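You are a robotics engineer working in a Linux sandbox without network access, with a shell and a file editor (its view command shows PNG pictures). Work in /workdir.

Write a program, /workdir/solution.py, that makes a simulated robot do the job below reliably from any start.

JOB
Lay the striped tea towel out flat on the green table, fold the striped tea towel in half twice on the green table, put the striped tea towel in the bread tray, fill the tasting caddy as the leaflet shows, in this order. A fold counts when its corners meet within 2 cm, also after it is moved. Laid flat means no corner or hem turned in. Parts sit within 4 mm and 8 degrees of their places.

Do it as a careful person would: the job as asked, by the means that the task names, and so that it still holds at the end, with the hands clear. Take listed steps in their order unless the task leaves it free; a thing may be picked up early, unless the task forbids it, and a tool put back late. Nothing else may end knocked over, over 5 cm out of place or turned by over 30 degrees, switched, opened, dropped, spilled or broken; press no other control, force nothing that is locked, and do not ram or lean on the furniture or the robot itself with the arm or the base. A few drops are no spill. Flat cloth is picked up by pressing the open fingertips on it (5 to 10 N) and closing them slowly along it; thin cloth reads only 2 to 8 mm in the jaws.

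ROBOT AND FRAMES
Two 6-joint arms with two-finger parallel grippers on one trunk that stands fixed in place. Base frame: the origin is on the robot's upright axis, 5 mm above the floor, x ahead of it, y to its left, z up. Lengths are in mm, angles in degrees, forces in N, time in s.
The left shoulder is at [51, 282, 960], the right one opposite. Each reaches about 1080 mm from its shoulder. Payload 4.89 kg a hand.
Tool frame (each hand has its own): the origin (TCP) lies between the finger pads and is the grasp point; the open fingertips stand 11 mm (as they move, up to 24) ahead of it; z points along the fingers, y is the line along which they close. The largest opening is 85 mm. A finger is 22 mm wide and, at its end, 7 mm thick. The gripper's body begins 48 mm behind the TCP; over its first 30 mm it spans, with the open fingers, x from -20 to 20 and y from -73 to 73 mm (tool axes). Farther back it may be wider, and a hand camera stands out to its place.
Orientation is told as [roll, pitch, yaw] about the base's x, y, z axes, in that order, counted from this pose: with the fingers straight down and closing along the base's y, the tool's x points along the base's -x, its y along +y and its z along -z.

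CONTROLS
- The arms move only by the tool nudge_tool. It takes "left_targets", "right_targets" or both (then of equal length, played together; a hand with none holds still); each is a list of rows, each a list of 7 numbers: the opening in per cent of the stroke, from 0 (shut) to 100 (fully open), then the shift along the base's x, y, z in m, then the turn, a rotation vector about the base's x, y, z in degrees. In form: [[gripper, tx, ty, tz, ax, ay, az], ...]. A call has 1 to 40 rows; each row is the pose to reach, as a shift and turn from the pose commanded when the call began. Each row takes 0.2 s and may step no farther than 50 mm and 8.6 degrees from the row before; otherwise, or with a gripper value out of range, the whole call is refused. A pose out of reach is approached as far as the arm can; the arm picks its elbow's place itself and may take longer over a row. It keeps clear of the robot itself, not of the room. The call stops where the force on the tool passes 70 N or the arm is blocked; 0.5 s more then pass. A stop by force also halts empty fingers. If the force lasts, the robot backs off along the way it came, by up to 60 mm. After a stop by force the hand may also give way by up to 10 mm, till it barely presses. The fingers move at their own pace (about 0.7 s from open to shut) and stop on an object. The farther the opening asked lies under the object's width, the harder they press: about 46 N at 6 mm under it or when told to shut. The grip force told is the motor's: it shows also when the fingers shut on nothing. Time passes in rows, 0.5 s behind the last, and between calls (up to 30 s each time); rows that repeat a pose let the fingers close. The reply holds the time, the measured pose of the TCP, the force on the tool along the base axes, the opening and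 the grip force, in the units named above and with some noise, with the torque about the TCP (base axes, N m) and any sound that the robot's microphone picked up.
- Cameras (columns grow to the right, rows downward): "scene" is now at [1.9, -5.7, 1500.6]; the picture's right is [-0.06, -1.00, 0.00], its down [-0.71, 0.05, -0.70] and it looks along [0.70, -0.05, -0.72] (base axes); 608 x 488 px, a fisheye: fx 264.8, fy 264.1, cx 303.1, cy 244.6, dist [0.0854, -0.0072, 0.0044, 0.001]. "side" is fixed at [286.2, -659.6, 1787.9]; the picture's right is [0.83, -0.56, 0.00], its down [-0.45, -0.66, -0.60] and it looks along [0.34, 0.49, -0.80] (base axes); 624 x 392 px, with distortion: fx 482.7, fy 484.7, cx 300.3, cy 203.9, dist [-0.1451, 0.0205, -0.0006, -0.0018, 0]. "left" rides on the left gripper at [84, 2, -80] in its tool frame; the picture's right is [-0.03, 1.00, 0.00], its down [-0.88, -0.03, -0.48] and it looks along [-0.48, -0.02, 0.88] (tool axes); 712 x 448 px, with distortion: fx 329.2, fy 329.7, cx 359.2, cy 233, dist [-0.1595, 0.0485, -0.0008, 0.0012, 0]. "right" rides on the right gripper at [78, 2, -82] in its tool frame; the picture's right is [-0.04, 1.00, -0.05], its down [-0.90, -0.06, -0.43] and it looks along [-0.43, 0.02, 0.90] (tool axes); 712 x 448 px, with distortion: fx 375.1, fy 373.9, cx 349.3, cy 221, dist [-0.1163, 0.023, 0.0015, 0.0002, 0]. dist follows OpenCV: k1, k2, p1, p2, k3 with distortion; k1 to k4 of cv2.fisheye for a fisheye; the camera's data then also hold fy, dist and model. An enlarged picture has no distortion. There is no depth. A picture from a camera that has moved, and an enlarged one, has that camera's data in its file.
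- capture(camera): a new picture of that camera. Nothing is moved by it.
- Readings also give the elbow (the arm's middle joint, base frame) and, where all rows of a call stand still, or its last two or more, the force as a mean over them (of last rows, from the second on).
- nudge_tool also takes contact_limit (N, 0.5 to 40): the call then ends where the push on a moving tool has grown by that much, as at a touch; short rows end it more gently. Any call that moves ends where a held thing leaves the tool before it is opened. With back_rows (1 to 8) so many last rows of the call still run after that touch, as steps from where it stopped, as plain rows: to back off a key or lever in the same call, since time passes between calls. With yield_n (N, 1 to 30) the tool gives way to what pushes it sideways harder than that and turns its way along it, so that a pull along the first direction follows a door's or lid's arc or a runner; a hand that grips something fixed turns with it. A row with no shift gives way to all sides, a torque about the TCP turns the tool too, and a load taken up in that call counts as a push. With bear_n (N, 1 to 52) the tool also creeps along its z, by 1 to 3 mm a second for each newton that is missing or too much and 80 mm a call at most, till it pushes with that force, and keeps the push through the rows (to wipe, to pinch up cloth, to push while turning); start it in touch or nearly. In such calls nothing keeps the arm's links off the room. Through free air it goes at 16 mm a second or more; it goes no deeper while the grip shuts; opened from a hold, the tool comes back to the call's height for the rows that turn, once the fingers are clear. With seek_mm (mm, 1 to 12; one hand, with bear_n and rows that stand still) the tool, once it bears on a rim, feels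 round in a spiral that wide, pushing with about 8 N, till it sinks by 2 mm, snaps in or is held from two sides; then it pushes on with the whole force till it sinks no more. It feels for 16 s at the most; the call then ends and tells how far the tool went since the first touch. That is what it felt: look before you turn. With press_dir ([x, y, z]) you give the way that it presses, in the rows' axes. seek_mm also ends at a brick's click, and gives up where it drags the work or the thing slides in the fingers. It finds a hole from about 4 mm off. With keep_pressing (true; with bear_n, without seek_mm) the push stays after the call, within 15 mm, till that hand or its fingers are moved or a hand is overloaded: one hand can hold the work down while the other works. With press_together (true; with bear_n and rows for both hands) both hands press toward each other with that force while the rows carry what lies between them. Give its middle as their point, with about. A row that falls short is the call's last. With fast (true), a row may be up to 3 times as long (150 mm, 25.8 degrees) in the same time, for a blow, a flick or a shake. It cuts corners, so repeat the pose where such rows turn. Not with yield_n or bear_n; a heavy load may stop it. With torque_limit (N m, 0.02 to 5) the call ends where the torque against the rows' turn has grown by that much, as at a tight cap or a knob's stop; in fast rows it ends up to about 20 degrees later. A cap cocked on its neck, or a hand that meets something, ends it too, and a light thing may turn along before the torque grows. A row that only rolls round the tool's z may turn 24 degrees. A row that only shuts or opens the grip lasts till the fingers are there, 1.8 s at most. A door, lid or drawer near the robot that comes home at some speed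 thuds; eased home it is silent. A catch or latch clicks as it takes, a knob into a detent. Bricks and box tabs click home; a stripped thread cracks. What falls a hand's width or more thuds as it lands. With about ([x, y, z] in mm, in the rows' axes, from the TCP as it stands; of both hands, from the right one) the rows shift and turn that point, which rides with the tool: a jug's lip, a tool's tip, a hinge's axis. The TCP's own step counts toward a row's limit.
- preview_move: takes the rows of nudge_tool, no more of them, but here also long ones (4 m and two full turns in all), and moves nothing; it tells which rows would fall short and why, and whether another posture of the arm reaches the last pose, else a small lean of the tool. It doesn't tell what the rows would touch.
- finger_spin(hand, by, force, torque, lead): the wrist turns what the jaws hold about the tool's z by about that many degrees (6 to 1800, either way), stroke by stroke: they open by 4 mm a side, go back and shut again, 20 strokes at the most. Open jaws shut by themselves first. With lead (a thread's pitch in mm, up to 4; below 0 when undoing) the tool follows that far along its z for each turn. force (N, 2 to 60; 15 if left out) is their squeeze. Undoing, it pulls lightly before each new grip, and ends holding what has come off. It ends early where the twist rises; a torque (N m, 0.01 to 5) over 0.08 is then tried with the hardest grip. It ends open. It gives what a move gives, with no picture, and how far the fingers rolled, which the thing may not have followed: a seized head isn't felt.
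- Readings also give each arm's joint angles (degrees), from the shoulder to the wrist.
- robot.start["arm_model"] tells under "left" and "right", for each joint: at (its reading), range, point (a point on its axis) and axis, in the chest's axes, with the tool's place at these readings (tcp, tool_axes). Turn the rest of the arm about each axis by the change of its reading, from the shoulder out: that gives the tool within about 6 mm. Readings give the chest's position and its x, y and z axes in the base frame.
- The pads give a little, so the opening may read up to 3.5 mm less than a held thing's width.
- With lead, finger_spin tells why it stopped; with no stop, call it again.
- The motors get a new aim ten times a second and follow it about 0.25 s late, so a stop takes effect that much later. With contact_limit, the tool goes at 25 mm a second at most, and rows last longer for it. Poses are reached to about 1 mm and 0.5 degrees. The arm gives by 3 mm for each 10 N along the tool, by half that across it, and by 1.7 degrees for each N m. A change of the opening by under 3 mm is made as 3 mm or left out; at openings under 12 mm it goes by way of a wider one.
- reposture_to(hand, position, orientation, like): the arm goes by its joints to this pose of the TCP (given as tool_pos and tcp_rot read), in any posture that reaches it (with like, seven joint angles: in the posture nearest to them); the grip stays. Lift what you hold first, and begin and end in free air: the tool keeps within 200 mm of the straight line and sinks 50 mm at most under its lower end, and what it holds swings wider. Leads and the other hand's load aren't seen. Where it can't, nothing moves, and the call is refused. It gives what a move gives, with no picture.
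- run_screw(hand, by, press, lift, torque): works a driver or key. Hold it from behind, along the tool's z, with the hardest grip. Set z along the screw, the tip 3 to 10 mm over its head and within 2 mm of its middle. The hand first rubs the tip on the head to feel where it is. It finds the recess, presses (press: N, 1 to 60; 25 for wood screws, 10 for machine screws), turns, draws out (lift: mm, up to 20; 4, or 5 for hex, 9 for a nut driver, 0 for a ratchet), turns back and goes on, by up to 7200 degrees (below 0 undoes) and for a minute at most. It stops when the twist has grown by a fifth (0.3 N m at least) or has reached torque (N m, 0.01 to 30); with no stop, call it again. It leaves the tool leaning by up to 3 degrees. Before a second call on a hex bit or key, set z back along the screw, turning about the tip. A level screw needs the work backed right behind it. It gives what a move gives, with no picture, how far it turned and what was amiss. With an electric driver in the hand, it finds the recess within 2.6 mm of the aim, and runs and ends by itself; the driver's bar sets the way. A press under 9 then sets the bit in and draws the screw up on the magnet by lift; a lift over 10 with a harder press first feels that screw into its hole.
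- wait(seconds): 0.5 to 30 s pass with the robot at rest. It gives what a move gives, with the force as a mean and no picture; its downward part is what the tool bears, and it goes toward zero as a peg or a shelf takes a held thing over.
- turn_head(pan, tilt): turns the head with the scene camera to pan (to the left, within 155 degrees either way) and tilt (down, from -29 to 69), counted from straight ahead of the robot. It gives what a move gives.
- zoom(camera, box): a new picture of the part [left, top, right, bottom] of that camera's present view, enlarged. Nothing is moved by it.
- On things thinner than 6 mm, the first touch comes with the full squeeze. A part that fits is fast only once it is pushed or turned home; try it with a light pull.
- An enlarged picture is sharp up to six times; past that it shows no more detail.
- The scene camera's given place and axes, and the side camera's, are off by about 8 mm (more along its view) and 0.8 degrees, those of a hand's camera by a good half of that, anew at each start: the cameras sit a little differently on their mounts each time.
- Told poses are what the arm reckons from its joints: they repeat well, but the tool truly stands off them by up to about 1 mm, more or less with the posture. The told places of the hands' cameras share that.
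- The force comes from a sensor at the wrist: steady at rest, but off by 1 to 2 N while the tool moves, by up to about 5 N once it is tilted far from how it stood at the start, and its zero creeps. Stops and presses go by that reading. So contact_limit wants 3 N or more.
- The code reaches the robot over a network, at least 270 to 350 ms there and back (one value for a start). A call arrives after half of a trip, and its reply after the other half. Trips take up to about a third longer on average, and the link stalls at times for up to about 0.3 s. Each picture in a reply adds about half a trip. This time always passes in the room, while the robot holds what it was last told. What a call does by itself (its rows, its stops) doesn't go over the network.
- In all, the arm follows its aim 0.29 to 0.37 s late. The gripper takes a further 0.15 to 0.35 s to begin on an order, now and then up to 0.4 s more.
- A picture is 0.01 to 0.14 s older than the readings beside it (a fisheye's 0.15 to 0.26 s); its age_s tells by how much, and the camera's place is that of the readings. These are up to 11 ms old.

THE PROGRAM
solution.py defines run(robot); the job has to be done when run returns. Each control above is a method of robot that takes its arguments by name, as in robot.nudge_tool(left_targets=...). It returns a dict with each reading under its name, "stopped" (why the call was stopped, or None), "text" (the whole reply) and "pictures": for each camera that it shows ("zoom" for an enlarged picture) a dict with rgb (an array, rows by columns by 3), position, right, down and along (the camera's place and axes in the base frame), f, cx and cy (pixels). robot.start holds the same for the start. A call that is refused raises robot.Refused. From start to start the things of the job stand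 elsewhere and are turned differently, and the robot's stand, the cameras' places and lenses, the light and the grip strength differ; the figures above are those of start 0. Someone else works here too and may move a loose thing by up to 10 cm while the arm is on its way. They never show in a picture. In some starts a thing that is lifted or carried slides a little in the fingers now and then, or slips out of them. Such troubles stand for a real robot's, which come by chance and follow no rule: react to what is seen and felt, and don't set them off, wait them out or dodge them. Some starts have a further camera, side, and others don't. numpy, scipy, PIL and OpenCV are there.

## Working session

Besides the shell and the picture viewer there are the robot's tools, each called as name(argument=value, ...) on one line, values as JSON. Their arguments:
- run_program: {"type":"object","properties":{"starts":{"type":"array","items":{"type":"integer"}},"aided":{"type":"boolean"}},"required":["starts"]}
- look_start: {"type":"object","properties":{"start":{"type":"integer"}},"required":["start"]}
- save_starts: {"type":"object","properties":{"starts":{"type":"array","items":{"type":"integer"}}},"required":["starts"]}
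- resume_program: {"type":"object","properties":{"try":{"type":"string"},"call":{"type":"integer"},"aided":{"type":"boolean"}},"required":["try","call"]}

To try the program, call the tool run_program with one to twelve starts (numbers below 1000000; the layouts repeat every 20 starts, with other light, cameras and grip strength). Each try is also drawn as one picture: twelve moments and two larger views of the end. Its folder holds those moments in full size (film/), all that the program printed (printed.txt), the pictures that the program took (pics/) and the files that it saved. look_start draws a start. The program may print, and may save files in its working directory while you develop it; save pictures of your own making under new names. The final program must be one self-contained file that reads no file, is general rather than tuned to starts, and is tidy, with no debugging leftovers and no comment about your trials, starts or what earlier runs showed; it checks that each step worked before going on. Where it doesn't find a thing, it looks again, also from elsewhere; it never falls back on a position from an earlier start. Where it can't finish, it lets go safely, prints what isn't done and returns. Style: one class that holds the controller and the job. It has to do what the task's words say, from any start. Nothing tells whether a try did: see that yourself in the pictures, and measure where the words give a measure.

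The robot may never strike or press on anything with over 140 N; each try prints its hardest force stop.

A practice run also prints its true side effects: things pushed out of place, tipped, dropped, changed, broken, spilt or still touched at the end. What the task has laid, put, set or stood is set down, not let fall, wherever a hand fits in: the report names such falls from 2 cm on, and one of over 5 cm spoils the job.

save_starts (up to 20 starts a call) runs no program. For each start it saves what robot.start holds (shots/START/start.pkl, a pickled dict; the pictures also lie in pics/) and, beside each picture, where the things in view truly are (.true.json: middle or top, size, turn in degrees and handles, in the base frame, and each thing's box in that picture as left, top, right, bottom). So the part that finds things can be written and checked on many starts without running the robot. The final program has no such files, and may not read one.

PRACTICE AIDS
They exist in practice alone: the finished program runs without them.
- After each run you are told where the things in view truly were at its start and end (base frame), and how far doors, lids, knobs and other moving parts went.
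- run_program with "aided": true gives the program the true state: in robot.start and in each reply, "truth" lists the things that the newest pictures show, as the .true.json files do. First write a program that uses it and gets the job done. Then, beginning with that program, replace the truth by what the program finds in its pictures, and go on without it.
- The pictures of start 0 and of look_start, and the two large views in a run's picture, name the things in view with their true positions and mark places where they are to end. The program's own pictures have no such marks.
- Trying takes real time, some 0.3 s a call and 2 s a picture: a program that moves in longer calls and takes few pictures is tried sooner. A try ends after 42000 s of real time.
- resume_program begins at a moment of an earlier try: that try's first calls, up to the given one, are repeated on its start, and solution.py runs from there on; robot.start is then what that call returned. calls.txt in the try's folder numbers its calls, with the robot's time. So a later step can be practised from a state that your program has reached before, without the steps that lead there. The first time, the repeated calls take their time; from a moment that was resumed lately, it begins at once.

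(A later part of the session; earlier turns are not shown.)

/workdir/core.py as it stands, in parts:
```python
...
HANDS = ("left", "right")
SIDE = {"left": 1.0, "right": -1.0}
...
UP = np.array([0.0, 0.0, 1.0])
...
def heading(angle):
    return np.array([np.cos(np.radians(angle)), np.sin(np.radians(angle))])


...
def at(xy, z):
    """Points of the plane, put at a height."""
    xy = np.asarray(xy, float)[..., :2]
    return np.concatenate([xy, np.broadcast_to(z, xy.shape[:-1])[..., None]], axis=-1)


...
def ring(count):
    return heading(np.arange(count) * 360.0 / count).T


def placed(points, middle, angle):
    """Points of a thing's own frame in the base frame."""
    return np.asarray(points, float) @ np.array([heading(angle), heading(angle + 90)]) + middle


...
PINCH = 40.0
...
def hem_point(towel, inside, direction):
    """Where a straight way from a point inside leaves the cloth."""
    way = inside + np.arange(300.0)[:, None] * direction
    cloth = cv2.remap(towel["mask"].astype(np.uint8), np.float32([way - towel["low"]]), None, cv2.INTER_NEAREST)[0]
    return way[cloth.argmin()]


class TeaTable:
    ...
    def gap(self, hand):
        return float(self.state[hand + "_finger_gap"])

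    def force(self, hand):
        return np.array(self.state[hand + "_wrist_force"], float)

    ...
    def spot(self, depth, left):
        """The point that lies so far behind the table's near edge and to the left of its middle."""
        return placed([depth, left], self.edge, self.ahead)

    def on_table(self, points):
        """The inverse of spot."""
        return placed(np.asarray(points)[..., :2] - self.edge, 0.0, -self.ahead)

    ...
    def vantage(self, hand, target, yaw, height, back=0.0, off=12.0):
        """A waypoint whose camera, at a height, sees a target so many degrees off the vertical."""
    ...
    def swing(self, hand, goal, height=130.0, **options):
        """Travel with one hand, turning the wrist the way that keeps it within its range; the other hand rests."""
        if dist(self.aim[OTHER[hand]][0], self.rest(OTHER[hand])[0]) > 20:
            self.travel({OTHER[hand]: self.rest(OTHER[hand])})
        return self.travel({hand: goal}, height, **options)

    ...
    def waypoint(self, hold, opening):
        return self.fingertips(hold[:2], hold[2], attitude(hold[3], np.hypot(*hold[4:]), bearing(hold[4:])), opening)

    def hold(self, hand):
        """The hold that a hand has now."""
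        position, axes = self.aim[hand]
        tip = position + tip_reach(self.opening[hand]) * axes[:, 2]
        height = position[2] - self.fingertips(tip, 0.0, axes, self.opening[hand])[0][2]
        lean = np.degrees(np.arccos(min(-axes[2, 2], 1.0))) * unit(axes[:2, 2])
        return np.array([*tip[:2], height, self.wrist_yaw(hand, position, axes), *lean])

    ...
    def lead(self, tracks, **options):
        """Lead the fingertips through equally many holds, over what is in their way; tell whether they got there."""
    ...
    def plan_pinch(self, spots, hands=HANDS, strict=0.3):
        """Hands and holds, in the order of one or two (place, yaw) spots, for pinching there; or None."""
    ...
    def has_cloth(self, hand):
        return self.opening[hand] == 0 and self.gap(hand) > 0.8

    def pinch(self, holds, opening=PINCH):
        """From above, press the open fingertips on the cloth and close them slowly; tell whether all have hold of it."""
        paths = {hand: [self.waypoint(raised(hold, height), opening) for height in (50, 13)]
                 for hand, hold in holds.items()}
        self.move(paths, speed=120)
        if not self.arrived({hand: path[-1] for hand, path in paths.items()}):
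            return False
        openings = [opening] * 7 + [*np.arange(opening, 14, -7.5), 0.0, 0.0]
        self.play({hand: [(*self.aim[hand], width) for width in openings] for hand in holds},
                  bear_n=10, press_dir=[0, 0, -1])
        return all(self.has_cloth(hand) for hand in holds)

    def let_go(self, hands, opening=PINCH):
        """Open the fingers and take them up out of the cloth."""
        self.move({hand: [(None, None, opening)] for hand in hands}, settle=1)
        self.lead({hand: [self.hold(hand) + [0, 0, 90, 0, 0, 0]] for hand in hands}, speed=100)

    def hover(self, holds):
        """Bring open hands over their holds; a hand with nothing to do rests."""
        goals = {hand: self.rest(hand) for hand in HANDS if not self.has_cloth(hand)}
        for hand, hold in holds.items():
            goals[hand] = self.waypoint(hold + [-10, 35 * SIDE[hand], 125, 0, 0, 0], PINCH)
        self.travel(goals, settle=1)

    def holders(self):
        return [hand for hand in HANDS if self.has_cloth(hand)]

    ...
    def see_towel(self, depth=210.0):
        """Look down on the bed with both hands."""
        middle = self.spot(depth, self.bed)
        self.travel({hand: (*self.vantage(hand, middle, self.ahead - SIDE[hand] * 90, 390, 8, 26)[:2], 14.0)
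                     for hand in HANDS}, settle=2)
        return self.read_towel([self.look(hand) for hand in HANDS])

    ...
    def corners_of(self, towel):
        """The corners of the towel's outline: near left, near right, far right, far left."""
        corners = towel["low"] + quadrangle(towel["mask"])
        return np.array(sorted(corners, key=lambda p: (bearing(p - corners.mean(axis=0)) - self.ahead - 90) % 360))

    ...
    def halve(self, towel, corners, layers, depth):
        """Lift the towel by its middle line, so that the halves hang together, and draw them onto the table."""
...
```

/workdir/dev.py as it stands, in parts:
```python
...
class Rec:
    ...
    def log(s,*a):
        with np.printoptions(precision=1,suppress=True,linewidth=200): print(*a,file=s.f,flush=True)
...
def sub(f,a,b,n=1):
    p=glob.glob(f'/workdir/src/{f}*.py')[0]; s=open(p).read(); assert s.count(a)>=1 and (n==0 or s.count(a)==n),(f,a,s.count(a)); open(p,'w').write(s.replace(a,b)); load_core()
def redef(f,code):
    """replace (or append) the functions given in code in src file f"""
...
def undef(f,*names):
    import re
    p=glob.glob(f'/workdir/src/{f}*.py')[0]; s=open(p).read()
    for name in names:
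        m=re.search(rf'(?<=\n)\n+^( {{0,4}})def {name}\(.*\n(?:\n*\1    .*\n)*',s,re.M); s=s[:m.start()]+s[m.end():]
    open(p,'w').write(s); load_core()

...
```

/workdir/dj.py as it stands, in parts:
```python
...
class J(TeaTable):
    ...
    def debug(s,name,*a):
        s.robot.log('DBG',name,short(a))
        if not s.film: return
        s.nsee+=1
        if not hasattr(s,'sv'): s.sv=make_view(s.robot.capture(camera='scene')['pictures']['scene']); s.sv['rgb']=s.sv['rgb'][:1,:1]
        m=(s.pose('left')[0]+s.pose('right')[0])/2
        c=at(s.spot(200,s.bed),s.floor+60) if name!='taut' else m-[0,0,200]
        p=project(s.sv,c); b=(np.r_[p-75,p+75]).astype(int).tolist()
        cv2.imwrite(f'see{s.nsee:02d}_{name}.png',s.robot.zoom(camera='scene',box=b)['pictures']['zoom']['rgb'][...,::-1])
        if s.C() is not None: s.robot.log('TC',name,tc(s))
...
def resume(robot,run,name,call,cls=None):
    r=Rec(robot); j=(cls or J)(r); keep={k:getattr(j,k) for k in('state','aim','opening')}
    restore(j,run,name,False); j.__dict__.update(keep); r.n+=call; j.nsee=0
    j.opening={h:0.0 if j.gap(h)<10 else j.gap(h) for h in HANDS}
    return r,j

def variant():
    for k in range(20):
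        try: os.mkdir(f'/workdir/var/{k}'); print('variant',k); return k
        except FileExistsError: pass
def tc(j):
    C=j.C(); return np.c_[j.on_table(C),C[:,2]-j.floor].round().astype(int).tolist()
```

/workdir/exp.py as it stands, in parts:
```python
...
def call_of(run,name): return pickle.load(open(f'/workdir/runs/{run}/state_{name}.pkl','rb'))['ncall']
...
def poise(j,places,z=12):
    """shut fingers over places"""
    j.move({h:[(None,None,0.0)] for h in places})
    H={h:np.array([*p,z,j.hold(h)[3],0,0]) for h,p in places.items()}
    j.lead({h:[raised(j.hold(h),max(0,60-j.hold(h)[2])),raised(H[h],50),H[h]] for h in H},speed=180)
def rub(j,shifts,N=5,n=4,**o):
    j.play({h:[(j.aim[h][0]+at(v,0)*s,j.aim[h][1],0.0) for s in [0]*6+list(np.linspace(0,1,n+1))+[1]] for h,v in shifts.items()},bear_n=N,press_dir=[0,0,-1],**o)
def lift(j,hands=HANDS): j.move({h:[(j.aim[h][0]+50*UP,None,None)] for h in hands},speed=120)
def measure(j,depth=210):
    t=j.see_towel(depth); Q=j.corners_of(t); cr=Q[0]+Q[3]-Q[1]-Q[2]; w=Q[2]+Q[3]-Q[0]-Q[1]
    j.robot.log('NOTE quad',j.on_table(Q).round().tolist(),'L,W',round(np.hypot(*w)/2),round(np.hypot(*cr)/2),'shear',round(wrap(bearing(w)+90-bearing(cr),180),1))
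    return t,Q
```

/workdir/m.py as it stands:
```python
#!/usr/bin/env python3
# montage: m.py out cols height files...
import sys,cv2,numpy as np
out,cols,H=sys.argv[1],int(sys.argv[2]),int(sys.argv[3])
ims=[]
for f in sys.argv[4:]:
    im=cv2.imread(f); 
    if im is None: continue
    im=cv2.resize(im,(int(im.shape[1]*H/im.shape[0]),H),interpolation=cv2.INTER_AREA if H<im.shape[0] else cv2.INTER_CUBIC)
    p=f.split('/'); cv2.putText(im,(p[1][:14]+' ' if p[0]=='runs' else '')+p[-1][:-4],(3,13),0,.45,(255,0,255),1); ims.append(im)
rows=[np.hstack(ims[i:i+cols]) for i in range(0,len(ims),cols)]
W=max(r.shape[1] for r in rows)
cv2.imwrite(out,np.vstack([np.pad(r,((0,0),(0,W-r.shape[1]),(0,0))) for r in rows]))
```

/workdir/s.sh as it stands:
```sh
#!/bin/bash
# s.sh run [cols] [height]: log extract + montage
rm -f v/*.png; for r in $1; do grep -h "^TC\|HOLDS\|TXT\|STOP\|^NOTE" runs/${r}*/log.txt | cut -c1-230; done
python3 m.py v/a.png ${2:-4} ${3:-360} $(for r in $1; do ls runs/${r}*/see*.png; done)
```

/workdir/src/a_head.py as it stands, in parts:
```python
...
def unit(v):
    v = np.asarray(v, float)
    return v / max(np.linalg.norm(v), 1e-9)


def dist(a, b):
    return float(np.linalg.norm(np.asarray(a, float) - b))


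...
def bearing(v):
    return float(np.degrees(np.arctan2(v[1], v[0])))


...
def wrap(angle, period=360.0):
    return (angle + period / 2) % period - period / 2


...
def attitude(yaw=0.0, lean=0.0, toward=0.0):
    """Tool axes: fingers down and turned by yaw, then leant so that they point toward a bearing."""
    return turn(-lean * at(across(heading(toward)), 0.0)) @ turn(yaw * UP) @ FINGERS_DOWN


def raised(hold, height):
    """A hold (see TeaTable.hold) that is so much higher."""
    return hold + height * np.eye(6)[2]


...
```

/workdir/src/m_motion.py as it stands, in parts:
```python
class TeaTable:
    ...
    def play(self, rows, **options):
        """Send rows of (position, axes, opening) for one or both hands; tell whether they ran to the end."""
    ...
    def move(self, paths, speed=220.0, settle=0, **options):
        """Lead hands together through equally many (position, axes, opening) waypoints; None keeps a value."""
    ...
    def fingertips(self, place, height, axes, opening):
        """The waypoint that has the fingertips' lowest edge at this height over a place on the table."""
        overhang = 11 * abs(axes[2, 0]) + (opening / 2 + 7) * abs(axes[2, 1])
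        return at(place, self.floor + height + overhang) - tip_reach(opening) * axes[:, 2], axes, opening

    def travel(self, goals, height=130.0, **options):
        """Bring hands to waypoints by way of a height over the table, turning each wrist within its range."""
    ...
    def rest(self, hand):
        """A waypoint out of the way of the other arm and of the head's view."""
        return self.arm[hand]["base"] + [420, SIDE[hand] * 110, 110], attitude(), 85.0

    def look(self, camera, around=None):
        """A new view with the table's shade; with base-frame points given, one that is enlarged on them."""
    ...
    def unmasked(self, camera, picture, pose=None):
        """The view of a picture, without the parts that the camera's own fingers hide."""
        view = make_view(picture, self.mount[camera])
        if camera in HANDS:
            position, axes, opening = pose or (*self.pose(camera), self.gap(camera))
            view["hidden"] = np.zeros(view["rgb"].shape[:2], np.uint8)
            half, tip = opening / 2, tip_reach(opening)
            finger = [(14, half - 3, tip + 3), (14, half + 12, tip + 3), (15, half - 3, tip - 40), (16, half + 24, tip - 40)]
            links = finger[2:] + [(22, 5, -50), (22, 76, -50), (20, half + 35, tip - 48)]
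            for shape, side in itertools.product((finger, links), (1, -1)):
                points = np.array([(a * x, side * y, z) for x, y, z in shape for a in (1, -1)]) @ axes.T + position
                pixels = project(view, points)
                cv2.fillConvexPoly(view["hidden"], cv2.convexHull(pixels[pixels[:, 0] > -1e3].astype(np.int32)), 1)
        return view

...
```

View /workdir/v/a.png

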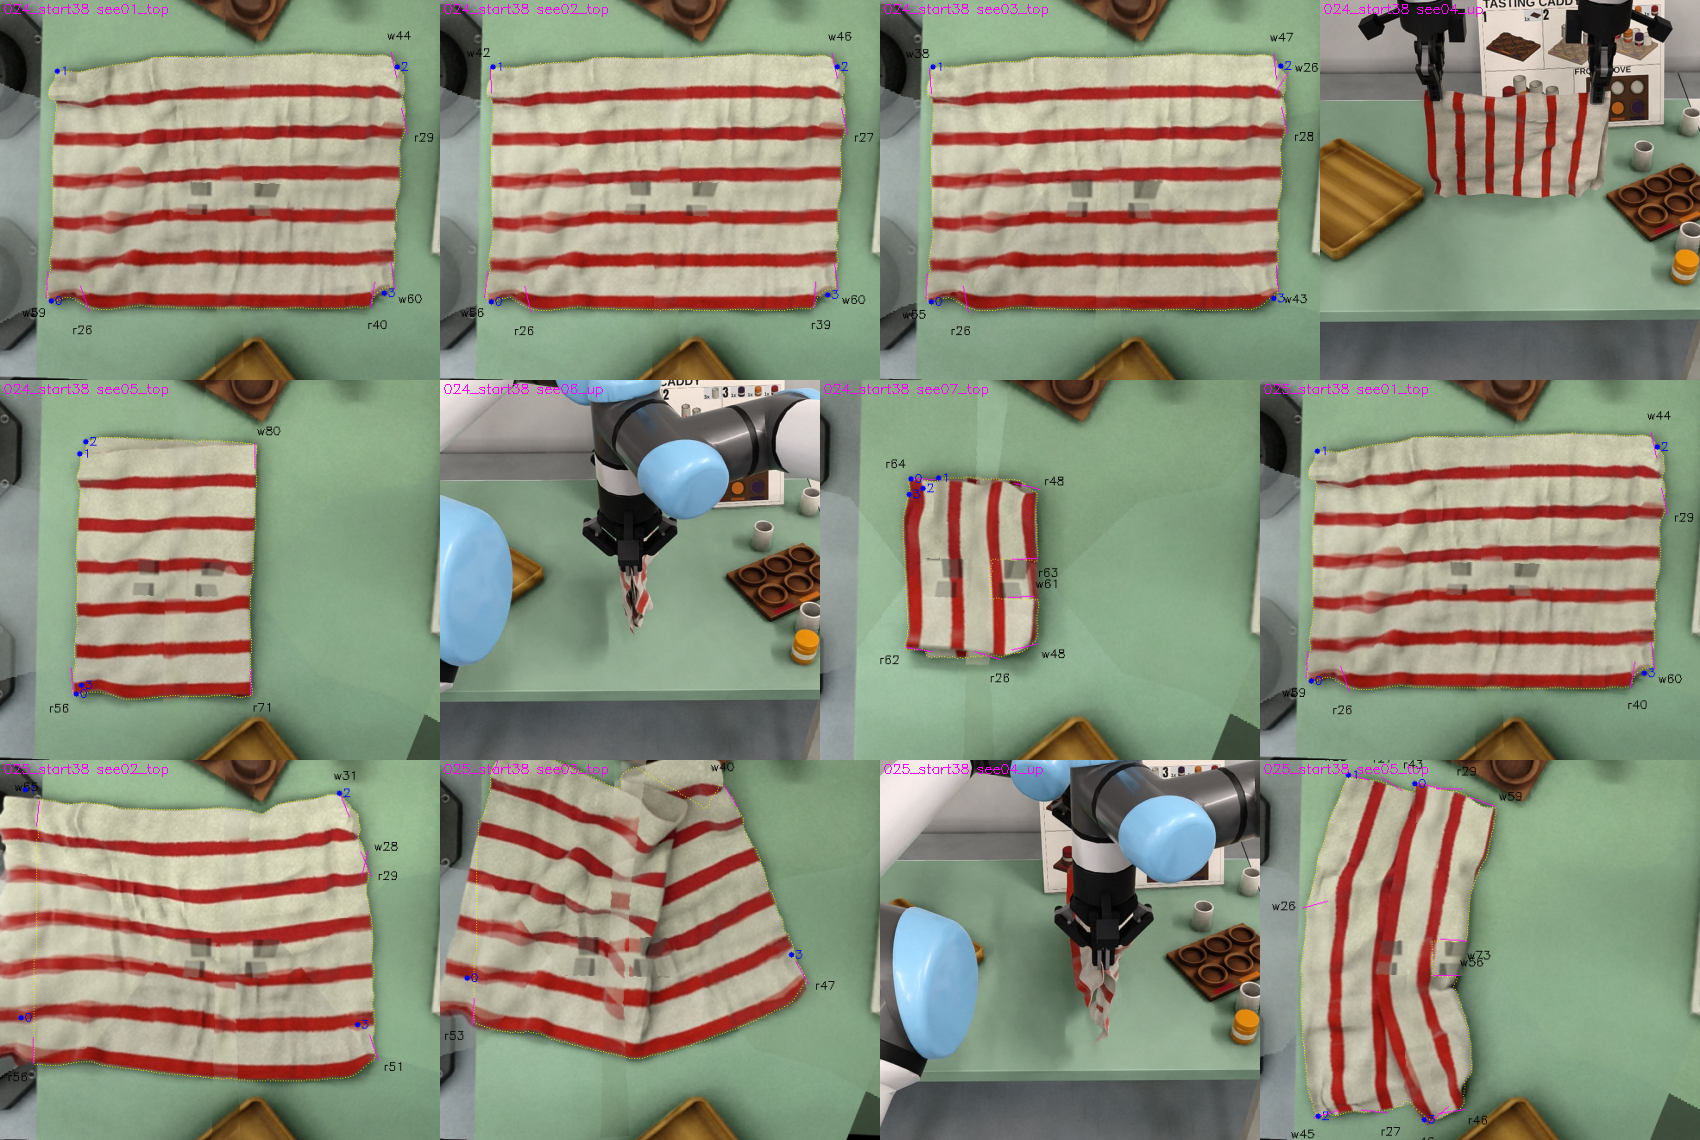

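```bash
cd /workdir && cat >> exp.py <<'E'
def closeup(j,h,p,yaw,name,height=170,back=15,off=45,size=55):
    j.swing(h,j.vantage(h,p,yaw,height,back,off),settle=1)
    v=j.look(h,at(p+size*ring(8),j.floor+5)); j.nsee+=1
    cv2.imwrite(f'see{j.nsee:02d}_{name}.png',v['rgb'][::-1,::-1,::-1]); j.robot.log('TC',name,tc(j)); return v
E
cat > solution.py <<'E'
import sys
sys.path.insert(0,'/workdir')
from exp import *
def run(robot):
    r,j=resume(robot,'019_start38','see02',150)
    C=j.C()[:,:2]; m=C.mean(0)
    for k,h,yaw in ((0,'left',-70),(3,'left',-90),(1,'right',60),(2,'right',90)): closeup(j,h,C[k]+25*unit(m-C[k]),yaw,f'c{k}')
    j.travel({'right':j.rest('right')})
    u=unit(m-C[3]); j.travel({'left':j.fingertips(C[3]+80*u,80,attitude(0),0.)})
    for d in (22,8):
        poise(j,{'left':C[3]+60*u},3); H=j.hold('left'); j.lead({'left':[H+[*(d-60)*u,0,0,0,0]]},speed=50)
        rub(j,{'left':0*u},40,6); lift(j,['left']); r.capture(camera='left'); r.log('TC pressed',tc(j))
    closeup(j,'left',C[3]+25*u,-90,'c3b')
E
rm -rf var/*
```

```text
(no output)
```

resume_program(try="019_start38", call=150, aided=true)

```text
start 38: the program ran to its end; ended at 507 s after 32 calls; force stops 0; side effects: none; picture: runs/026_start38/film.png
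truly, at the start (base frame, mm): striped tea towel middle [777.0, 68.0, 767.0], its own corners [[897.0, 78.0, 748.0], [808.0, 113.0, 748.0], [634.0, 13.0, 748.0], [756.0, 102.0, 796.0]], 20% lying open; green table top [875.0, 84.0, 747.0], turned -89.0 degrees; bread tray top [832.0, 305.0, 752.0], turned -40.0 degrees; strawberry jam jar middle [769.0, -78.0, 770.0], turned -179.0 degrees; spoon pot middle [978.0, -132.0, 773.0], turned -140.0 degrees; marmalade jar middle [649.0, -251.0, 770.0], turned 150.0 degrees; spoon pot middle [934.0, -218.0, 773.0], turned -142.0 degrees; blueberry jam jar middle [634.0, -329.0, 770.0], turned -149.0 degrees; spoon pot middle [1053.0, -334.0, 773.0], turned -164.0 degrees; plain mini bagel middle [635.0, -407.0, 758.0], turned -106.0 degrees
truly, at the end (base frame, mm): striped tea towel middle [796.0, 23.0, 750.0], its own corners [[595.0, 161.0, 748.0], [602.0, -105.0, 748.0], [996.0, -110.0, 748.0], [987.0, 154.0, 762.0]], 93% lying open; green table top [875.0, 84.0, 747.0], turned -89.0 degrees; bread tray top [828.0, 362.0, 752.0], turned -38.0 degrees; strawberry jam jar middle [704.0, -327.0, 770.0], turned 164.0 degrees; spoon pot middle [707.0, -268.0, 773.0], turned 175.0 degrees; marmalade jar middle [649.0, -251.0, 770.0], turned 150.0 degrees; spoon pot middle [934.0, -218.0, 773.0], turned -142.0 degrees; blueberry jam jar middle [634.0, -329.0, 770.0], turned -149.0 degrees; spoon pot middle [1053.0, -334.0, 773.0], turned -164.0 degrees; bread tray middle [828.0, 362.0, 762.0], turned -38.0 degrees; green tea mini bagel middle [656.0, -543.0, 758.0], turned 2.0 degrees; plain mini bagel middle [635.0, -407.0, 758.0], turned -106.0 degrees; collar middle [689.0, -616.0, 755.0], turned 142.0 degrees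; leaflet middle [1146.0, -82.0, 871.0], turned -84.0 degrees; cocoa mini bagel middle [745.0, -471.0, 758.0], turned -27.0 degrees; folded yellow t-shirt middle [806.0, 659.0, 776.0]
```

```bash
cd /workdir; ./s.sh "026" 3 420
```

```text
TC c0 [[22, 82, 1], [24, -184, 1], [418, -196, 1], [408, 66, 15]]
TC c3 [[22, 82, 1], [24, -184, 1], [418, -196, 1], [408, 66, 15]]
TC c1 [[22, 82, 1], [24, -184, 1], [418, -196, 1], [408, 66, 15]]
TC c2 [[22, 82, 1], [24, -184, 1], [418, -196, 1], [408, 66, 15]]
TC pressed [[22, 82, 1], [24, -184, 1], [418, -196, 1], [410, 68, 14]]
TC pressed [[22, 82, 1], [24, -184, 1], [418, -196, 1], [414, 68, 15]]
TC c3b [[22, 82, 1], [24, -184, 1], [418, -196, 1], [414, 68, 15]]
```

View /workdir/v/a.png

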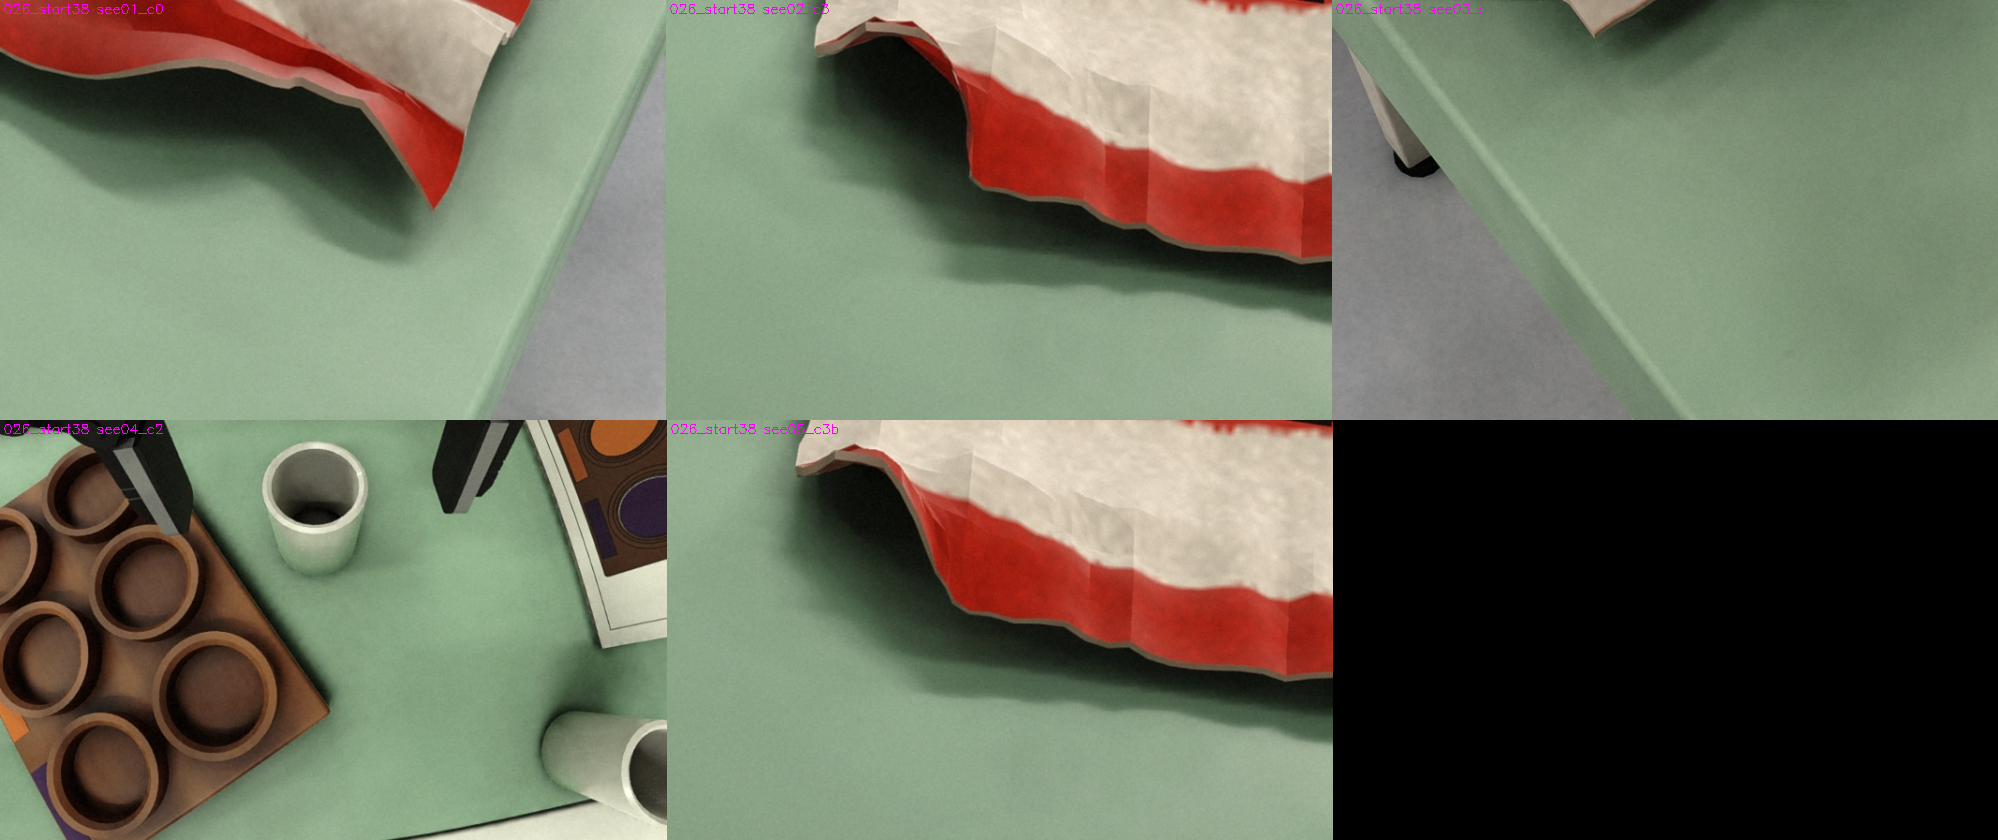

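```bash
cd /workdir && cat > solution.py <<'E'
import sys
sys.path.insert(0,'/workdir')
from exp import *
import core
def run(robot):
    r,j=resume(robot,'019_start38','see02',150); v=variant(); j.film=False
    def dbg(n): r.capture(camera='left'); r.log('TC',n,tc(j),[j.on_table(j.hold(h)).round(1) for h in HANDS])
    j.debug=dbg
    t,Q=measure(j); m=Q.mean(0)
    if v==0:
        for d in (12,18):
            u=unit(Q[3]-Q[1]); poise(j,{'left':Q[3]-70*u,'right':Q[1]+60*u}); rub(j,{'left':d*u,'right':-d*u},10); r.log('NOTE',[j.force(h) for h in HANDS]); dbg('tug'); lift(j); t,Q=measure(j)
    else:
        core.mirror_line=lambda c:(c.mean(0),heading(j.ahead+90-3.5))
    j.halve(t,Q,1,240); t,Q=measure(j,150)
E
rm -rf var/*
```

```text
(no output)
```

resume_program(try="019_start38", call=150, aided=true)

```text
start 38: the program ran to its end; ended at 520 s after 33 calls; force stops 0; side effects: none; picture: runs/027_start38/film.png
truly, at the start (base frame, mm): striped tea towel middle [777.0, 68.0, 767.0], its own corners [[897.0, 78.0, 748.0], [808.0, 113.0, 748.0], [634.0, 13.0, 748.0], [756.0, 102.0, 796.0]], 20% lying open; green table top [875.0, 84.0, 747.0], turned -89.0 degrees; bread tray top [832.0, 305.0, 752.0], turned -40.0 degrees; strawberry jam jar middle [769.0, -78.0, 770.0], turned -179.0 degrees; spoon pot middle [978.0, -132.0, 773.0], turned -140.0 degrees; marmalade jar middle [649.0, -251.0, 770.0], turned 150.0 degrees; spoon pot middle [934.0, -218.0, 773.0], turned -142.0 degrees; blueberry jam jar middle [634.0, -329.0, 770.0], turned -149.0 degrees; spoon pot middle [1053.0, -334.0, 773.0], turned -164.0 degrees; plain mini bagel middle [635.0, -407.0, 758.0], turned -106.0 degrees
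truly, at the end (base frame, mm): striped tea towel middle [723.0, 29.0, 751.0], its own corners [[642.0, 179.0, 749.0], [612.0, -104.0, 748.0], [654.0, -123.0, 754.0], [618.0, 151.0, 748.0]], 49% lying open; green table top [875.0, 84.0, 747.0], turned -89.0 degrees; bread tray top [828.0, 362.0, 752.0], turned -38.0 degrees; strawberry jam jar middle [704.0, -327.0, 770.0], turned 164.0 degrees; spoon pot middle [707.0, -268.0, 773.0], turned 175.0 degrees; marmalade jar middle [649.0, -251.0, 770.0], turned 150.0 degrees; spoon pot middle [934.0, -218.0, 773.0], turned -142.0 degrees; blueberry jam jar middle [634.0, -329.0, 770.0], turned -149.0 degrees; spoon pot middle [1053.0, -334.0, 773.0], turned -164.0 degrees; tasting caddy middle [829.0, -254.0, 759.0], turned -59.0 degrees; bread tray middle [828.0, 362.0, 762.0], turned -38.0 degrees; plain mini bagel middle [635.0, -407.0, 758.0], turned -106.0 degrees
variant 0
```

resume_program(try="019_start38", call=150, aided=true)

```text
start 38: the program ran to its end; ended at 490 s after 17 calls; force stops 0; side effects: none; picture: runs/028_start38/film.png
truly, at the start (base frame, mm): striped tea towel middle [777.0, 68.0, 767.0], its own corners [[897.0, 78.0, 748.0], [808.0, 113.0, 748.0], [634.0, 13.0, 748.0], [756.0, 102.0, 796.0]], 20% lying open; green table top [875.0, 84.0, 747.0], turned -89.0 degrees; bread tray top [832.0, 305.0, 752.0], turned -40.0 degrees; strawberry jam jar middle [769.0, -78.0, 770.0], turned -179.0 degrees; spoon pot middle [978.0, -132.0, 773.0], turned -140.0 degrees; marmalade jar middle [649.0, -251.0, 770.0], turned 150.0 degrees; spoon pot middle [934.0, -218.0, 773.0], turned -142.0 degrees; blueberry jam jar middle [634.0, -329.0, 770.0], turned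 -149.0 degrees; spoon pot middle [1053.0, -334.0, 773.0], turned -164.0 degrees; plain mini bagel middle [635.0, -407.0, 758.0], turned -106.0 degrees
truly, at the end (base frame, mm): striped tea towel middle [725.0, 30.0, 751.0], its own corners [[610.0, 154.0, 748.0], [648.0, -121.0, 748.0], [624.0, -91.0, 759.0], [653.0, 183.0, 748.0]], 50% lying open; green table top [875.0, 84.0, 747.0], turned -89.0 degrees; bread tray top [828.0, 362.0, 752.0], turned -38.0 degrees; strawberry jam jar middle [704.0, -327.0, 770.0], turned 164.0 degrees; spoon pot middle [707.0, -268.0, 773.0], turned 175.0 degrees; marmalade jar middle [649.0, -251.0, 770.0], turned 150.0 degrees; spoon pot middle [934.0, -218.0, 773.0], turned -142.0 degrees; blueberry jam jar middle [634.0, -329.0, 770.0], turned -149.0 degrees; spoon pot middle [1053.0, -334.0, 773.0], turned -164.0 degrees; tasting caddy middle [829.0, -254.0, 759.0], turned -59.0 degrees; bread tray middle [828.0, 362.0, 762.0], turned -38.0 degrees; plain mini bagel middle [635.0, -407.0, 758.0], turned -106.0 degrees
variant 1
```

```bash
cd /workdir; ./s.sh "027 028" 3 380
```

```text
TC top [[22, 82, 1], [24, -184, 1], [418, -196, 1], [408, 66, 15]] [0.92, 763.0]
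NOTE quad [[19.0, 88.0], [21.0, -194.0], [428.0, -216.0], [415.0, 84.0]] L,W 401 291 shear -3.3
NOTE [array([-1.9, -0.7, 10.4]), array([ 1.8,  1.9, 10.4])]
TC tug [[20, 89, 1], [13, -193, 1], [417, -197, 1], [418, 72, 15]] [array([366.8,  48.6]), array([  61.8, -165.3])]
TC top [[20, 89, 1], [15, -192, 1], [417, -196, 1], [417, 71, 15]] [0.97, 762.0]
NOTE quad [[18.0, 94.0], [15.0, -194.0], [426.0, -212.0], [424.0, 89.0]] L,W 409 294 shear -1.5
NOTE [array([-3.1, -2.2, 11.7]), array([2.3, 3.3, 8.5])]
TC tug [[36, 87, 1], [5, -201, 1], [404, -191, 1], [428, 78, 15]] [array([381. ,  57.4]), array([  50.9, -168.7])]
TC top [[48, 92, 1], [22, -188, 1], [415, -178, 1], [430, 80, 14]] [0.9, 761.0]
NOTE quad [[47.0, 86.0], [19.0, -190.0], [422.0, -187.0], [441.0, 99.0]] L,W 399 282 shear 6.0
TC up [[241, 100, 71], [226, -176, 37], [221, -189, 77], [260, 64, 49]] [array([233.7,  69.7]), array([ 229.5, -162.7])]
TC top [[70, 99, 2], [34, -183, 1], [76, -203, 7], [45, 72, 1]] [0.49, 763.0]
NOTE quad [[46.0, 98.0], [38.0, -209.0], [250.0, -190.0], [245.0, 87.0]] L,W 205 292 shear 1.2
TC top [[22, 82, 1], [24, -184, 1], [418, -196, 1], [408, 66, 15]] [0.92, 763.0]
NOTE quad [[19.0, 88.0], [21.0, -194.0], [428.0, -216.0], [415.0, 84.0]] L,W 401 291 shear -3.3
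TC up [[223, 67, 42], [210, -202, 72], [211, -174, 45], [257, 74, 81]] [array([226.7,  64.5]), array([ 212.1, -183.7])]
TC top [[37, 75, 1], [70, -201, 1], [47, -170, 12], [81, 103, 1]] [0.5, 766.0]
NOTE quad [[42.0, 105.0], [49.0, -199.0], [248.0, -200.0], [254.0, 94.0]] L,W 205 299 shear -1.7
```

View /workdir/v/a.png

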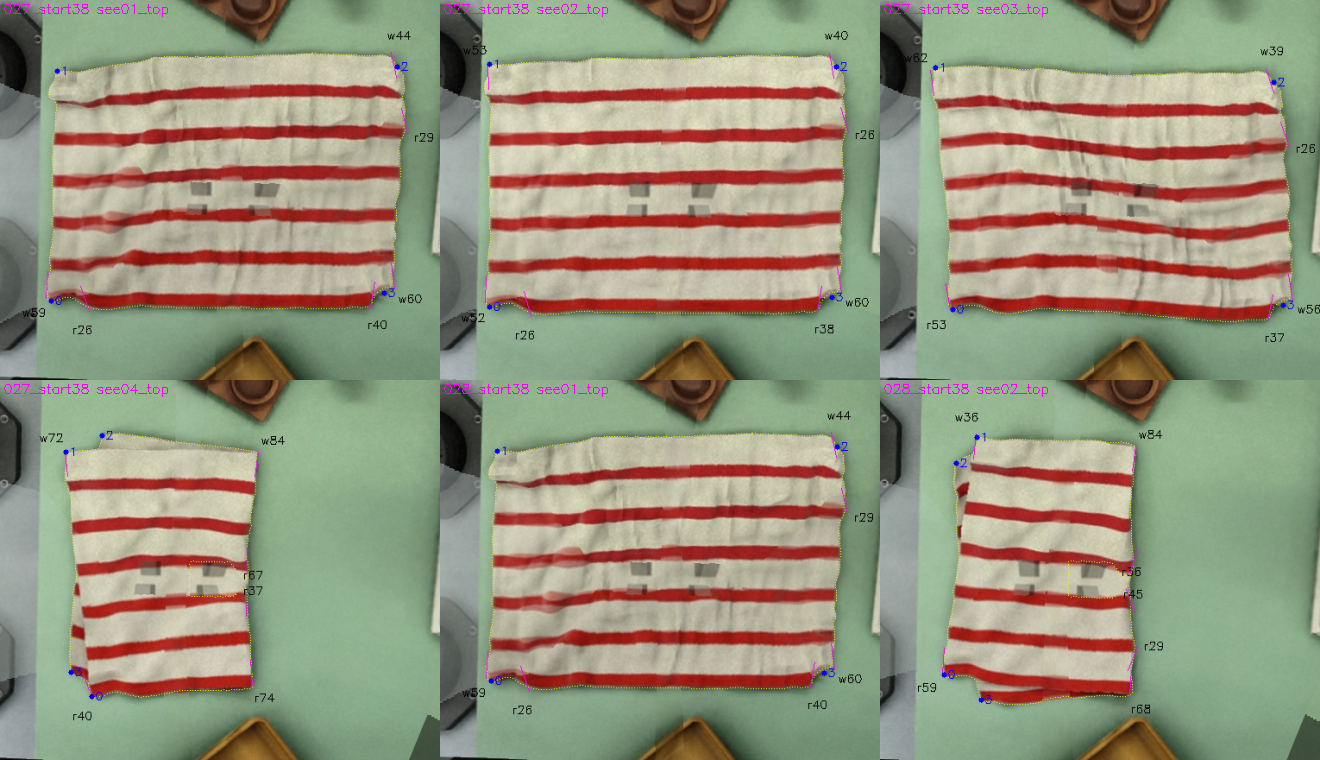

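```bash
cd /workdir && nproc
cat > e.py <<'E'
from dev import *
sub('m_','''                cv2.fillConvexPoly(view["hidden"], cv2.convexHull(pixels[pixels[:, 0] > -1e3].astype(np.int32)), 1)
''','''                hull = cv2.convexHull(pixels[pixels[:, 0] > -1e3].astype(np.int32))
                cv2.fillConvexPoly(view["hidden"], hull, 1)
                cv2.polylines(view["hidden"], [hull], True, 1, int(0.09 * view["focal"][0]))
''')
undef('d_','mirror_line')
redef('d_','''def skew(corners):
    """By how much a quadrangle is out of square; below 0 where the diagonal from corner 1 to 3 is the shorter."""
    a, b, c, d = corners
    return wrap(bearing(c + d - a - b) + 90 - bearing(a + d - b - c), 180)
''')
redef('q_','''
    def let_go(self, hands, opening=PINCH):
        """Open the fingers and draw them out of the cloth."""
        holds = {hand: self.hold(hand) for hand in hands}
        self.move({hand: [self.waypoint(hold, opening)] for hand, hold in holds.items()}, settle=2)
        self.lead({hand: [hold + [*-share * hold[4:], height, 0, 0, 0] for share, height in ((0.8, 14), (1, 90))]
                   for hand, hold in holds.items()}, speed=80)
''')
sub('q_','opening=PINCH):\n        """From above','opening=PINCH, press=10):\n        """From above'); sub('q_','bear_n=10,','bear_n=press,')
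redef('s_','''
    def tug(self, left, right, stretch):
        """Press shut fingers on the cloth inside two opposite corners and draw them apart."""
        way = unit(left - right)
        holds = {hand: np.array([*corner - 65 * SIDE[hand] * way, 13, self.hold(hand)[3], 0, 0])
                 for hand, corner in zip(HANDS, (left, right))}
        self.move({hand: [(None, None, 0.0)] for hand in HANDS})
        if self.lead({hand: [raised(hold, 50), hold] for hand, hold in holds.items()}, speed=180):
            shares = [0] * 6 + [0.25, 0.5, 0.75, 1, 1]
            self.play({hand: [(self.aim[hand][0] + at(share * SIDE[hand] * stretch / 2 * way, 0), self.aim[hand][1], 0.0)
                              for share in shares] for hand in HANDS}, bear_n=10, press_dir=[0, 0, -1])
        self.move({hand: [(self.aim[hand][0] + 50 * UP, None, None)] for hand in HANDS}, speed=120)
    def square(self, towel):
        """Tug the flat towel along its shorter diagonal until it is smooth and square; tell how it lies then."""
        for attempt in range(4):
            corners = self.corners_of(towel)
            off = skew(corners)
            self.debug("square", off)
            if attempt and abs(off) < 0.7:
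                break
            self.tug(*corners[[3, 1] if off < 0 else [0, 2]], (5 if attempt else 14) + 4 * abs(off))
            towel = self.see_towel()
        return towel
    def pinch_surely(self, spots, thickness, *manner):
        """Pinch two (place, yaw) spots, again where the jaws hold less than a thickness; tell the holds, or None."""
        holds = self.plan_pinch(spots, strict=3)
        if not holds:
            return None
        self.hover(holds)
        lacking = holds
        for _ in range(3):
            self.pinch(lacking, *manner)
            lacking = {hand: holds[hand] for hand in holds if not self.has_cloth(hand) or self.gap(hand) < thickness}
            if not lacking:
                break
        return holds if len(self.holders()) == 2 else None
    def carry_line(self, holds, *stages, **options):
        """Lead hands as one through stages of (middle, height, turn from the holds, lean); tell whether all hold on."""
        middle = np.mean([hold[:2] for hold in holds.values()], axis=0)
        self.lead({hand: [np.array([*placed(hold[:2] - middle, place, spin), height, hold[3] + spin, *lean])
                          for place, height, spin, lean in stages] for hand, hold in holds.items()}, **options)
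        return len(self.holders()) == len(holds)
    def halve(self, towel, corners, manner, depth, bias=0.0, lean=40.0):
        """Lift the towel by its middle line, so that the halves hang together, and draw them onto the table."""
        crease = unit(corners[0] + corners[3] - corners[1] - corners[2])
        middle = corners.mean(axis=0) + bias * heading(self.ahead + 90)
        holds = self.pinch_surely([(hem_point(towel, middle, way) - 22 * way, bearing(-way)) for way in (crease, -crease)],
                                  *manner)
        if not holds:
            return False
        left, right = holds["left"][:2], holds["right"][:2]
        middle, spin = (left + right) / 2, wrap(self.ahead + 90 - bearing(left - right))
        high, before, back = dist(corners[0], corners[3]) / 2 + 50, self.spot(-45, self.bed), -heading(self.ahead)
        stages = [(middle + share * (before - middle), high, share * spin, 0 * back) for share in np.linspace(0, 1, 5)]
        if not (self.carry_line(holds, stages[0], speed=80, settle=1) and self.debug("up") is None
                and self.carry_line(holds, *stages[1:], (before, 70, spin, 0 * back), speed=110, settle=2)):
            return False
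        laid = self.carry_line(holds, *[(self.spot(far, self.bed), height, spin, share * lean * back)
                                        for far, height, share in ((40, 45, 0.4), (depth - 30, 22, 1), (depth, 4, 1))],
                               speed=90, settle=1)
        self.debug("laid")
        self.let_go(HANDS, 22.0)
        return laid
''')
E
python3 e.py && python3 - <<'E'
s=open('/workdir/dj.py').read()
s=s.replace("        if not s.film: return\n","        if not s.film:\n            if s.film==0 and name!='square': s.robot.capture(camera='left'); s.robot.log('TC',name,tc(s),[np.r_[s.on_table(s.hold(h)),s.hold(h)[2:]].round().astype(int).tolist() for h in HANDS],[s.gap(h) for h in HANDS])\n            return\n")
open('/workdir/dj.py','w').write(s)
E
cat > solution.py <<'E'
import sys
sys.path.insert(0,'/workdir')
from exp import *
def run(robot):
    r,j=resume(robot,'027_start38','see02',call_of('027_start38','see02')); j.film=0
    t,Q=measure(j); j.tug(Q[3],Q[1],11); t,Q=measure(j)
    j.halve(t,Q,(1.,40.),240); t,Q=measure(j,150); j.halve(t,np.roll(Q,1,0),(3.,40.,20),190,bias=3); t,Q=measure(j,130)
E
grep STATE runs/027*/log.txt
```

```text
2
STATE see01 call 155
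STATE see02 call 163
STATE see03 call 171
STATE see04 call 183
```

resume_program(try="027_start38", call=163, aided=true)

```text
start 38: the program ran to its end; ended at 578 s after 41 calls; force stops 0; side effects: none; picture: runs/029_start38/film.png
truly, at the start (base frame, mm): striped tea towel middle [777.0, 68.0, 767.0], its own corners [[897.0, 78.0, 748.0], [808.0, 113.0, 748.0], [634.0, 13.0, 748.0], [756.0, 102.0, 796.0]], 20% lying open; green table top [875.0, 84.0, 747.0], turned -89.0 degrees; bread tray top [832.0, 305.0, 752.0], turned -40.0 degrees; strawberry jam jar middle [769.0, -78.0, 770.0], turned -179.0 degrees; spoon pot middle [978.0, -132.0, 773.0], turned -140.0 degrees; marmalade jar middle [649.0, -251.0, 770.0], turned 150.0 degrees; spoon pot middle [934.0, -218.0, 773.0], turned -142.0 degrees; blueberry jam jar middle [634.0, -329.0, 770.0], turned -149.0 degrees; spoon pot middle [1053.0, -334.0, 773.0], turned -164.0 degrees; plain mini bagel middle [635.0, -407.0, 758.0], turned -106.0 degrees
truly, at the end (base frame, mm): striped tea towel middle [715.0, 26.0, 756.0], its own corners [[657.0, -66.0, 756.0], [668.0, -77.0, 750.0], [656.0, -82.0, 748.0], [653.0, -50.0, 750.0]], 25% lying open; green table top [875.0, 84.0, 747.0], turned -89.0 degrees; bread tray top [828.0, 362.0, 752.0], turned -38.0 degrees; strawberry jam jar middle [704.0, -327.0, 770.0], turned 164.0 degrees; spoon pot middle [707.0, -268.0, 773.0], turned 175.0 degrees; marmalade jar middle [649.0, -251.0, 770.0], turned 150.0 degrees; spoon pot middle [934.0, -218.0, 773.0], turned -142.0 degrees; blueberry jam jar middle [634.0, -329.0, 770.0], turned -149.0 degrees; spoon pot middle [1053.0, -334.0, 773.0], turned -164.0 degrees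; tasting caddy middle [829.0, -254.0, 759.0], turned -59.0 degrees; bread tray middle [828.0, 362.0, 762.0], turned -38.0 degrees; plain mini bagel middle [635.0, -407.0, 758.0], turned -106.0 degrees
```

```bash
cd /workdir; ./s.sh "029" 4 380;  grep STATE runs/029*/log.txt
```

```text
TC top [[20, 89, 1], [15, -192, 1], [417, -196, 1], [417, 71, 15]] [0.97, 762.0]
NOTE quad [[18.0, 93.0], [15.0, -194.0], [426.0, -211.0], [424.0, 88.0]] L,W 409 293 shear -1.4
TC top [[24, 92, 1], [17, -191, 1], [418, -195, 1], [420, 73, 15]] [0.97, 762.0]
NOTE quad [[21.0, 96.0], [15.0, -193.0], [427.0, -210.0], [427.0, 90.0]] L,W 409 295 shear -1.0
TC up [[215, 92, 60], [228, -186, 60], [226, -192, 64], [247, 70, 68]] [[223, 74, 247, -89, 0, 0], [221, -180, 248, 91, 0, 0]] [1.9, 1.9]
TC laid [[54, 95, 5], [50, -188, 3], [53, -193, 2], [54, 83, 1]] [[240, 76, 4, -89, -25, -4], [240, -177, 4, 91, -21, 5]] [1.9, 1.9]
TC top [[54, 95, 5], [50, -188, 3], [53, -193, 2], [54, 83, 1]] [0.5, 762.0]
NOTE quad [[50.0, 95.0], [48.0, -200.0], [254.0, -201.0], [253.0, 97.0]] L,W 205 296 shear 0.4
TC up [[68, -41, 78], [56, -69, 85], [55, -74, 71], [84, -57, 75]] [[172, -49, 190, -164, -20, -5], [128, -50, 188, 1, 16, 2]] [2.9, 3.6]
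TC laid [[79, -145, 10], [89, -157, 4], [77, -162, 1], [74, -129, 3]] [[190, -29, 4, -74, -33, -20], [190, -73, 4, 91, -29, 19]] [2.9, 4.1]
TC top [[80, -146, 9], [91, -157, 3], [79, -162, 1], [76, -130, 3]] [0.25, 787.0]
NOTE quad [[61.0, -80.0], [72.0, -168.0], [222.0, -145.0], [219.0, -81.0]] L,W 155 76 shear -1.0
STATE see01 call 168
STATE see02 call 175
STATE see03 call 188
STATE see04 call 204
```

View /workdir/v/a.png

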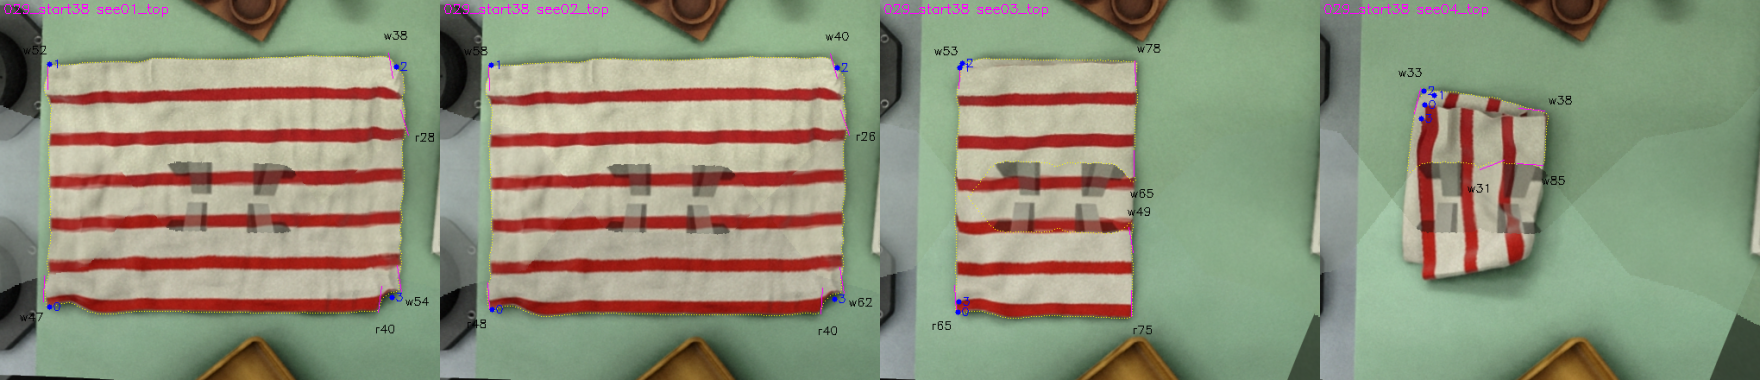

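```bash
cd /workdir && cat > e.py <<'E'
from dev import *
sub('m_','''                hull = cv2.convexHull(pixels[pixels[:, 0] > -1e3].astype(np.int32))
                cv2.fillConvexPoly(view["hidden"], hull, 1)
                cv2.polylines(view["hidden"], [hull], True, 1, int(0.09 * view["focal"][0]))
''','''                cv2.fillConvexPoly(view["hidden"], cv2.convexHull(pixels[pixels[:, 0] > -1e3].astype(np.int32)), 1)
''')
sub('r_','390, 8, 26)','390, 0, 26)')
E
python3 e.py; cat > solution.py <<'E'
import sys
sys.path.insert(0,'/workdir')
from exp import *
def run(robot):
    r,j=resume(robot,'029_start38','see03',188); j.film=0; v=variant()
    man,b=[((2.8,40.,20),3),((2.8,50.,10),3),((2.8,32.,20),3)][v]
    t,Q=measure(j,150); j.halve(t,np.roll(Q,1,0),man,170,bias=b); t,Q=measure(j,130)
E
rm -rf var/*
```

```text
(no output)
```

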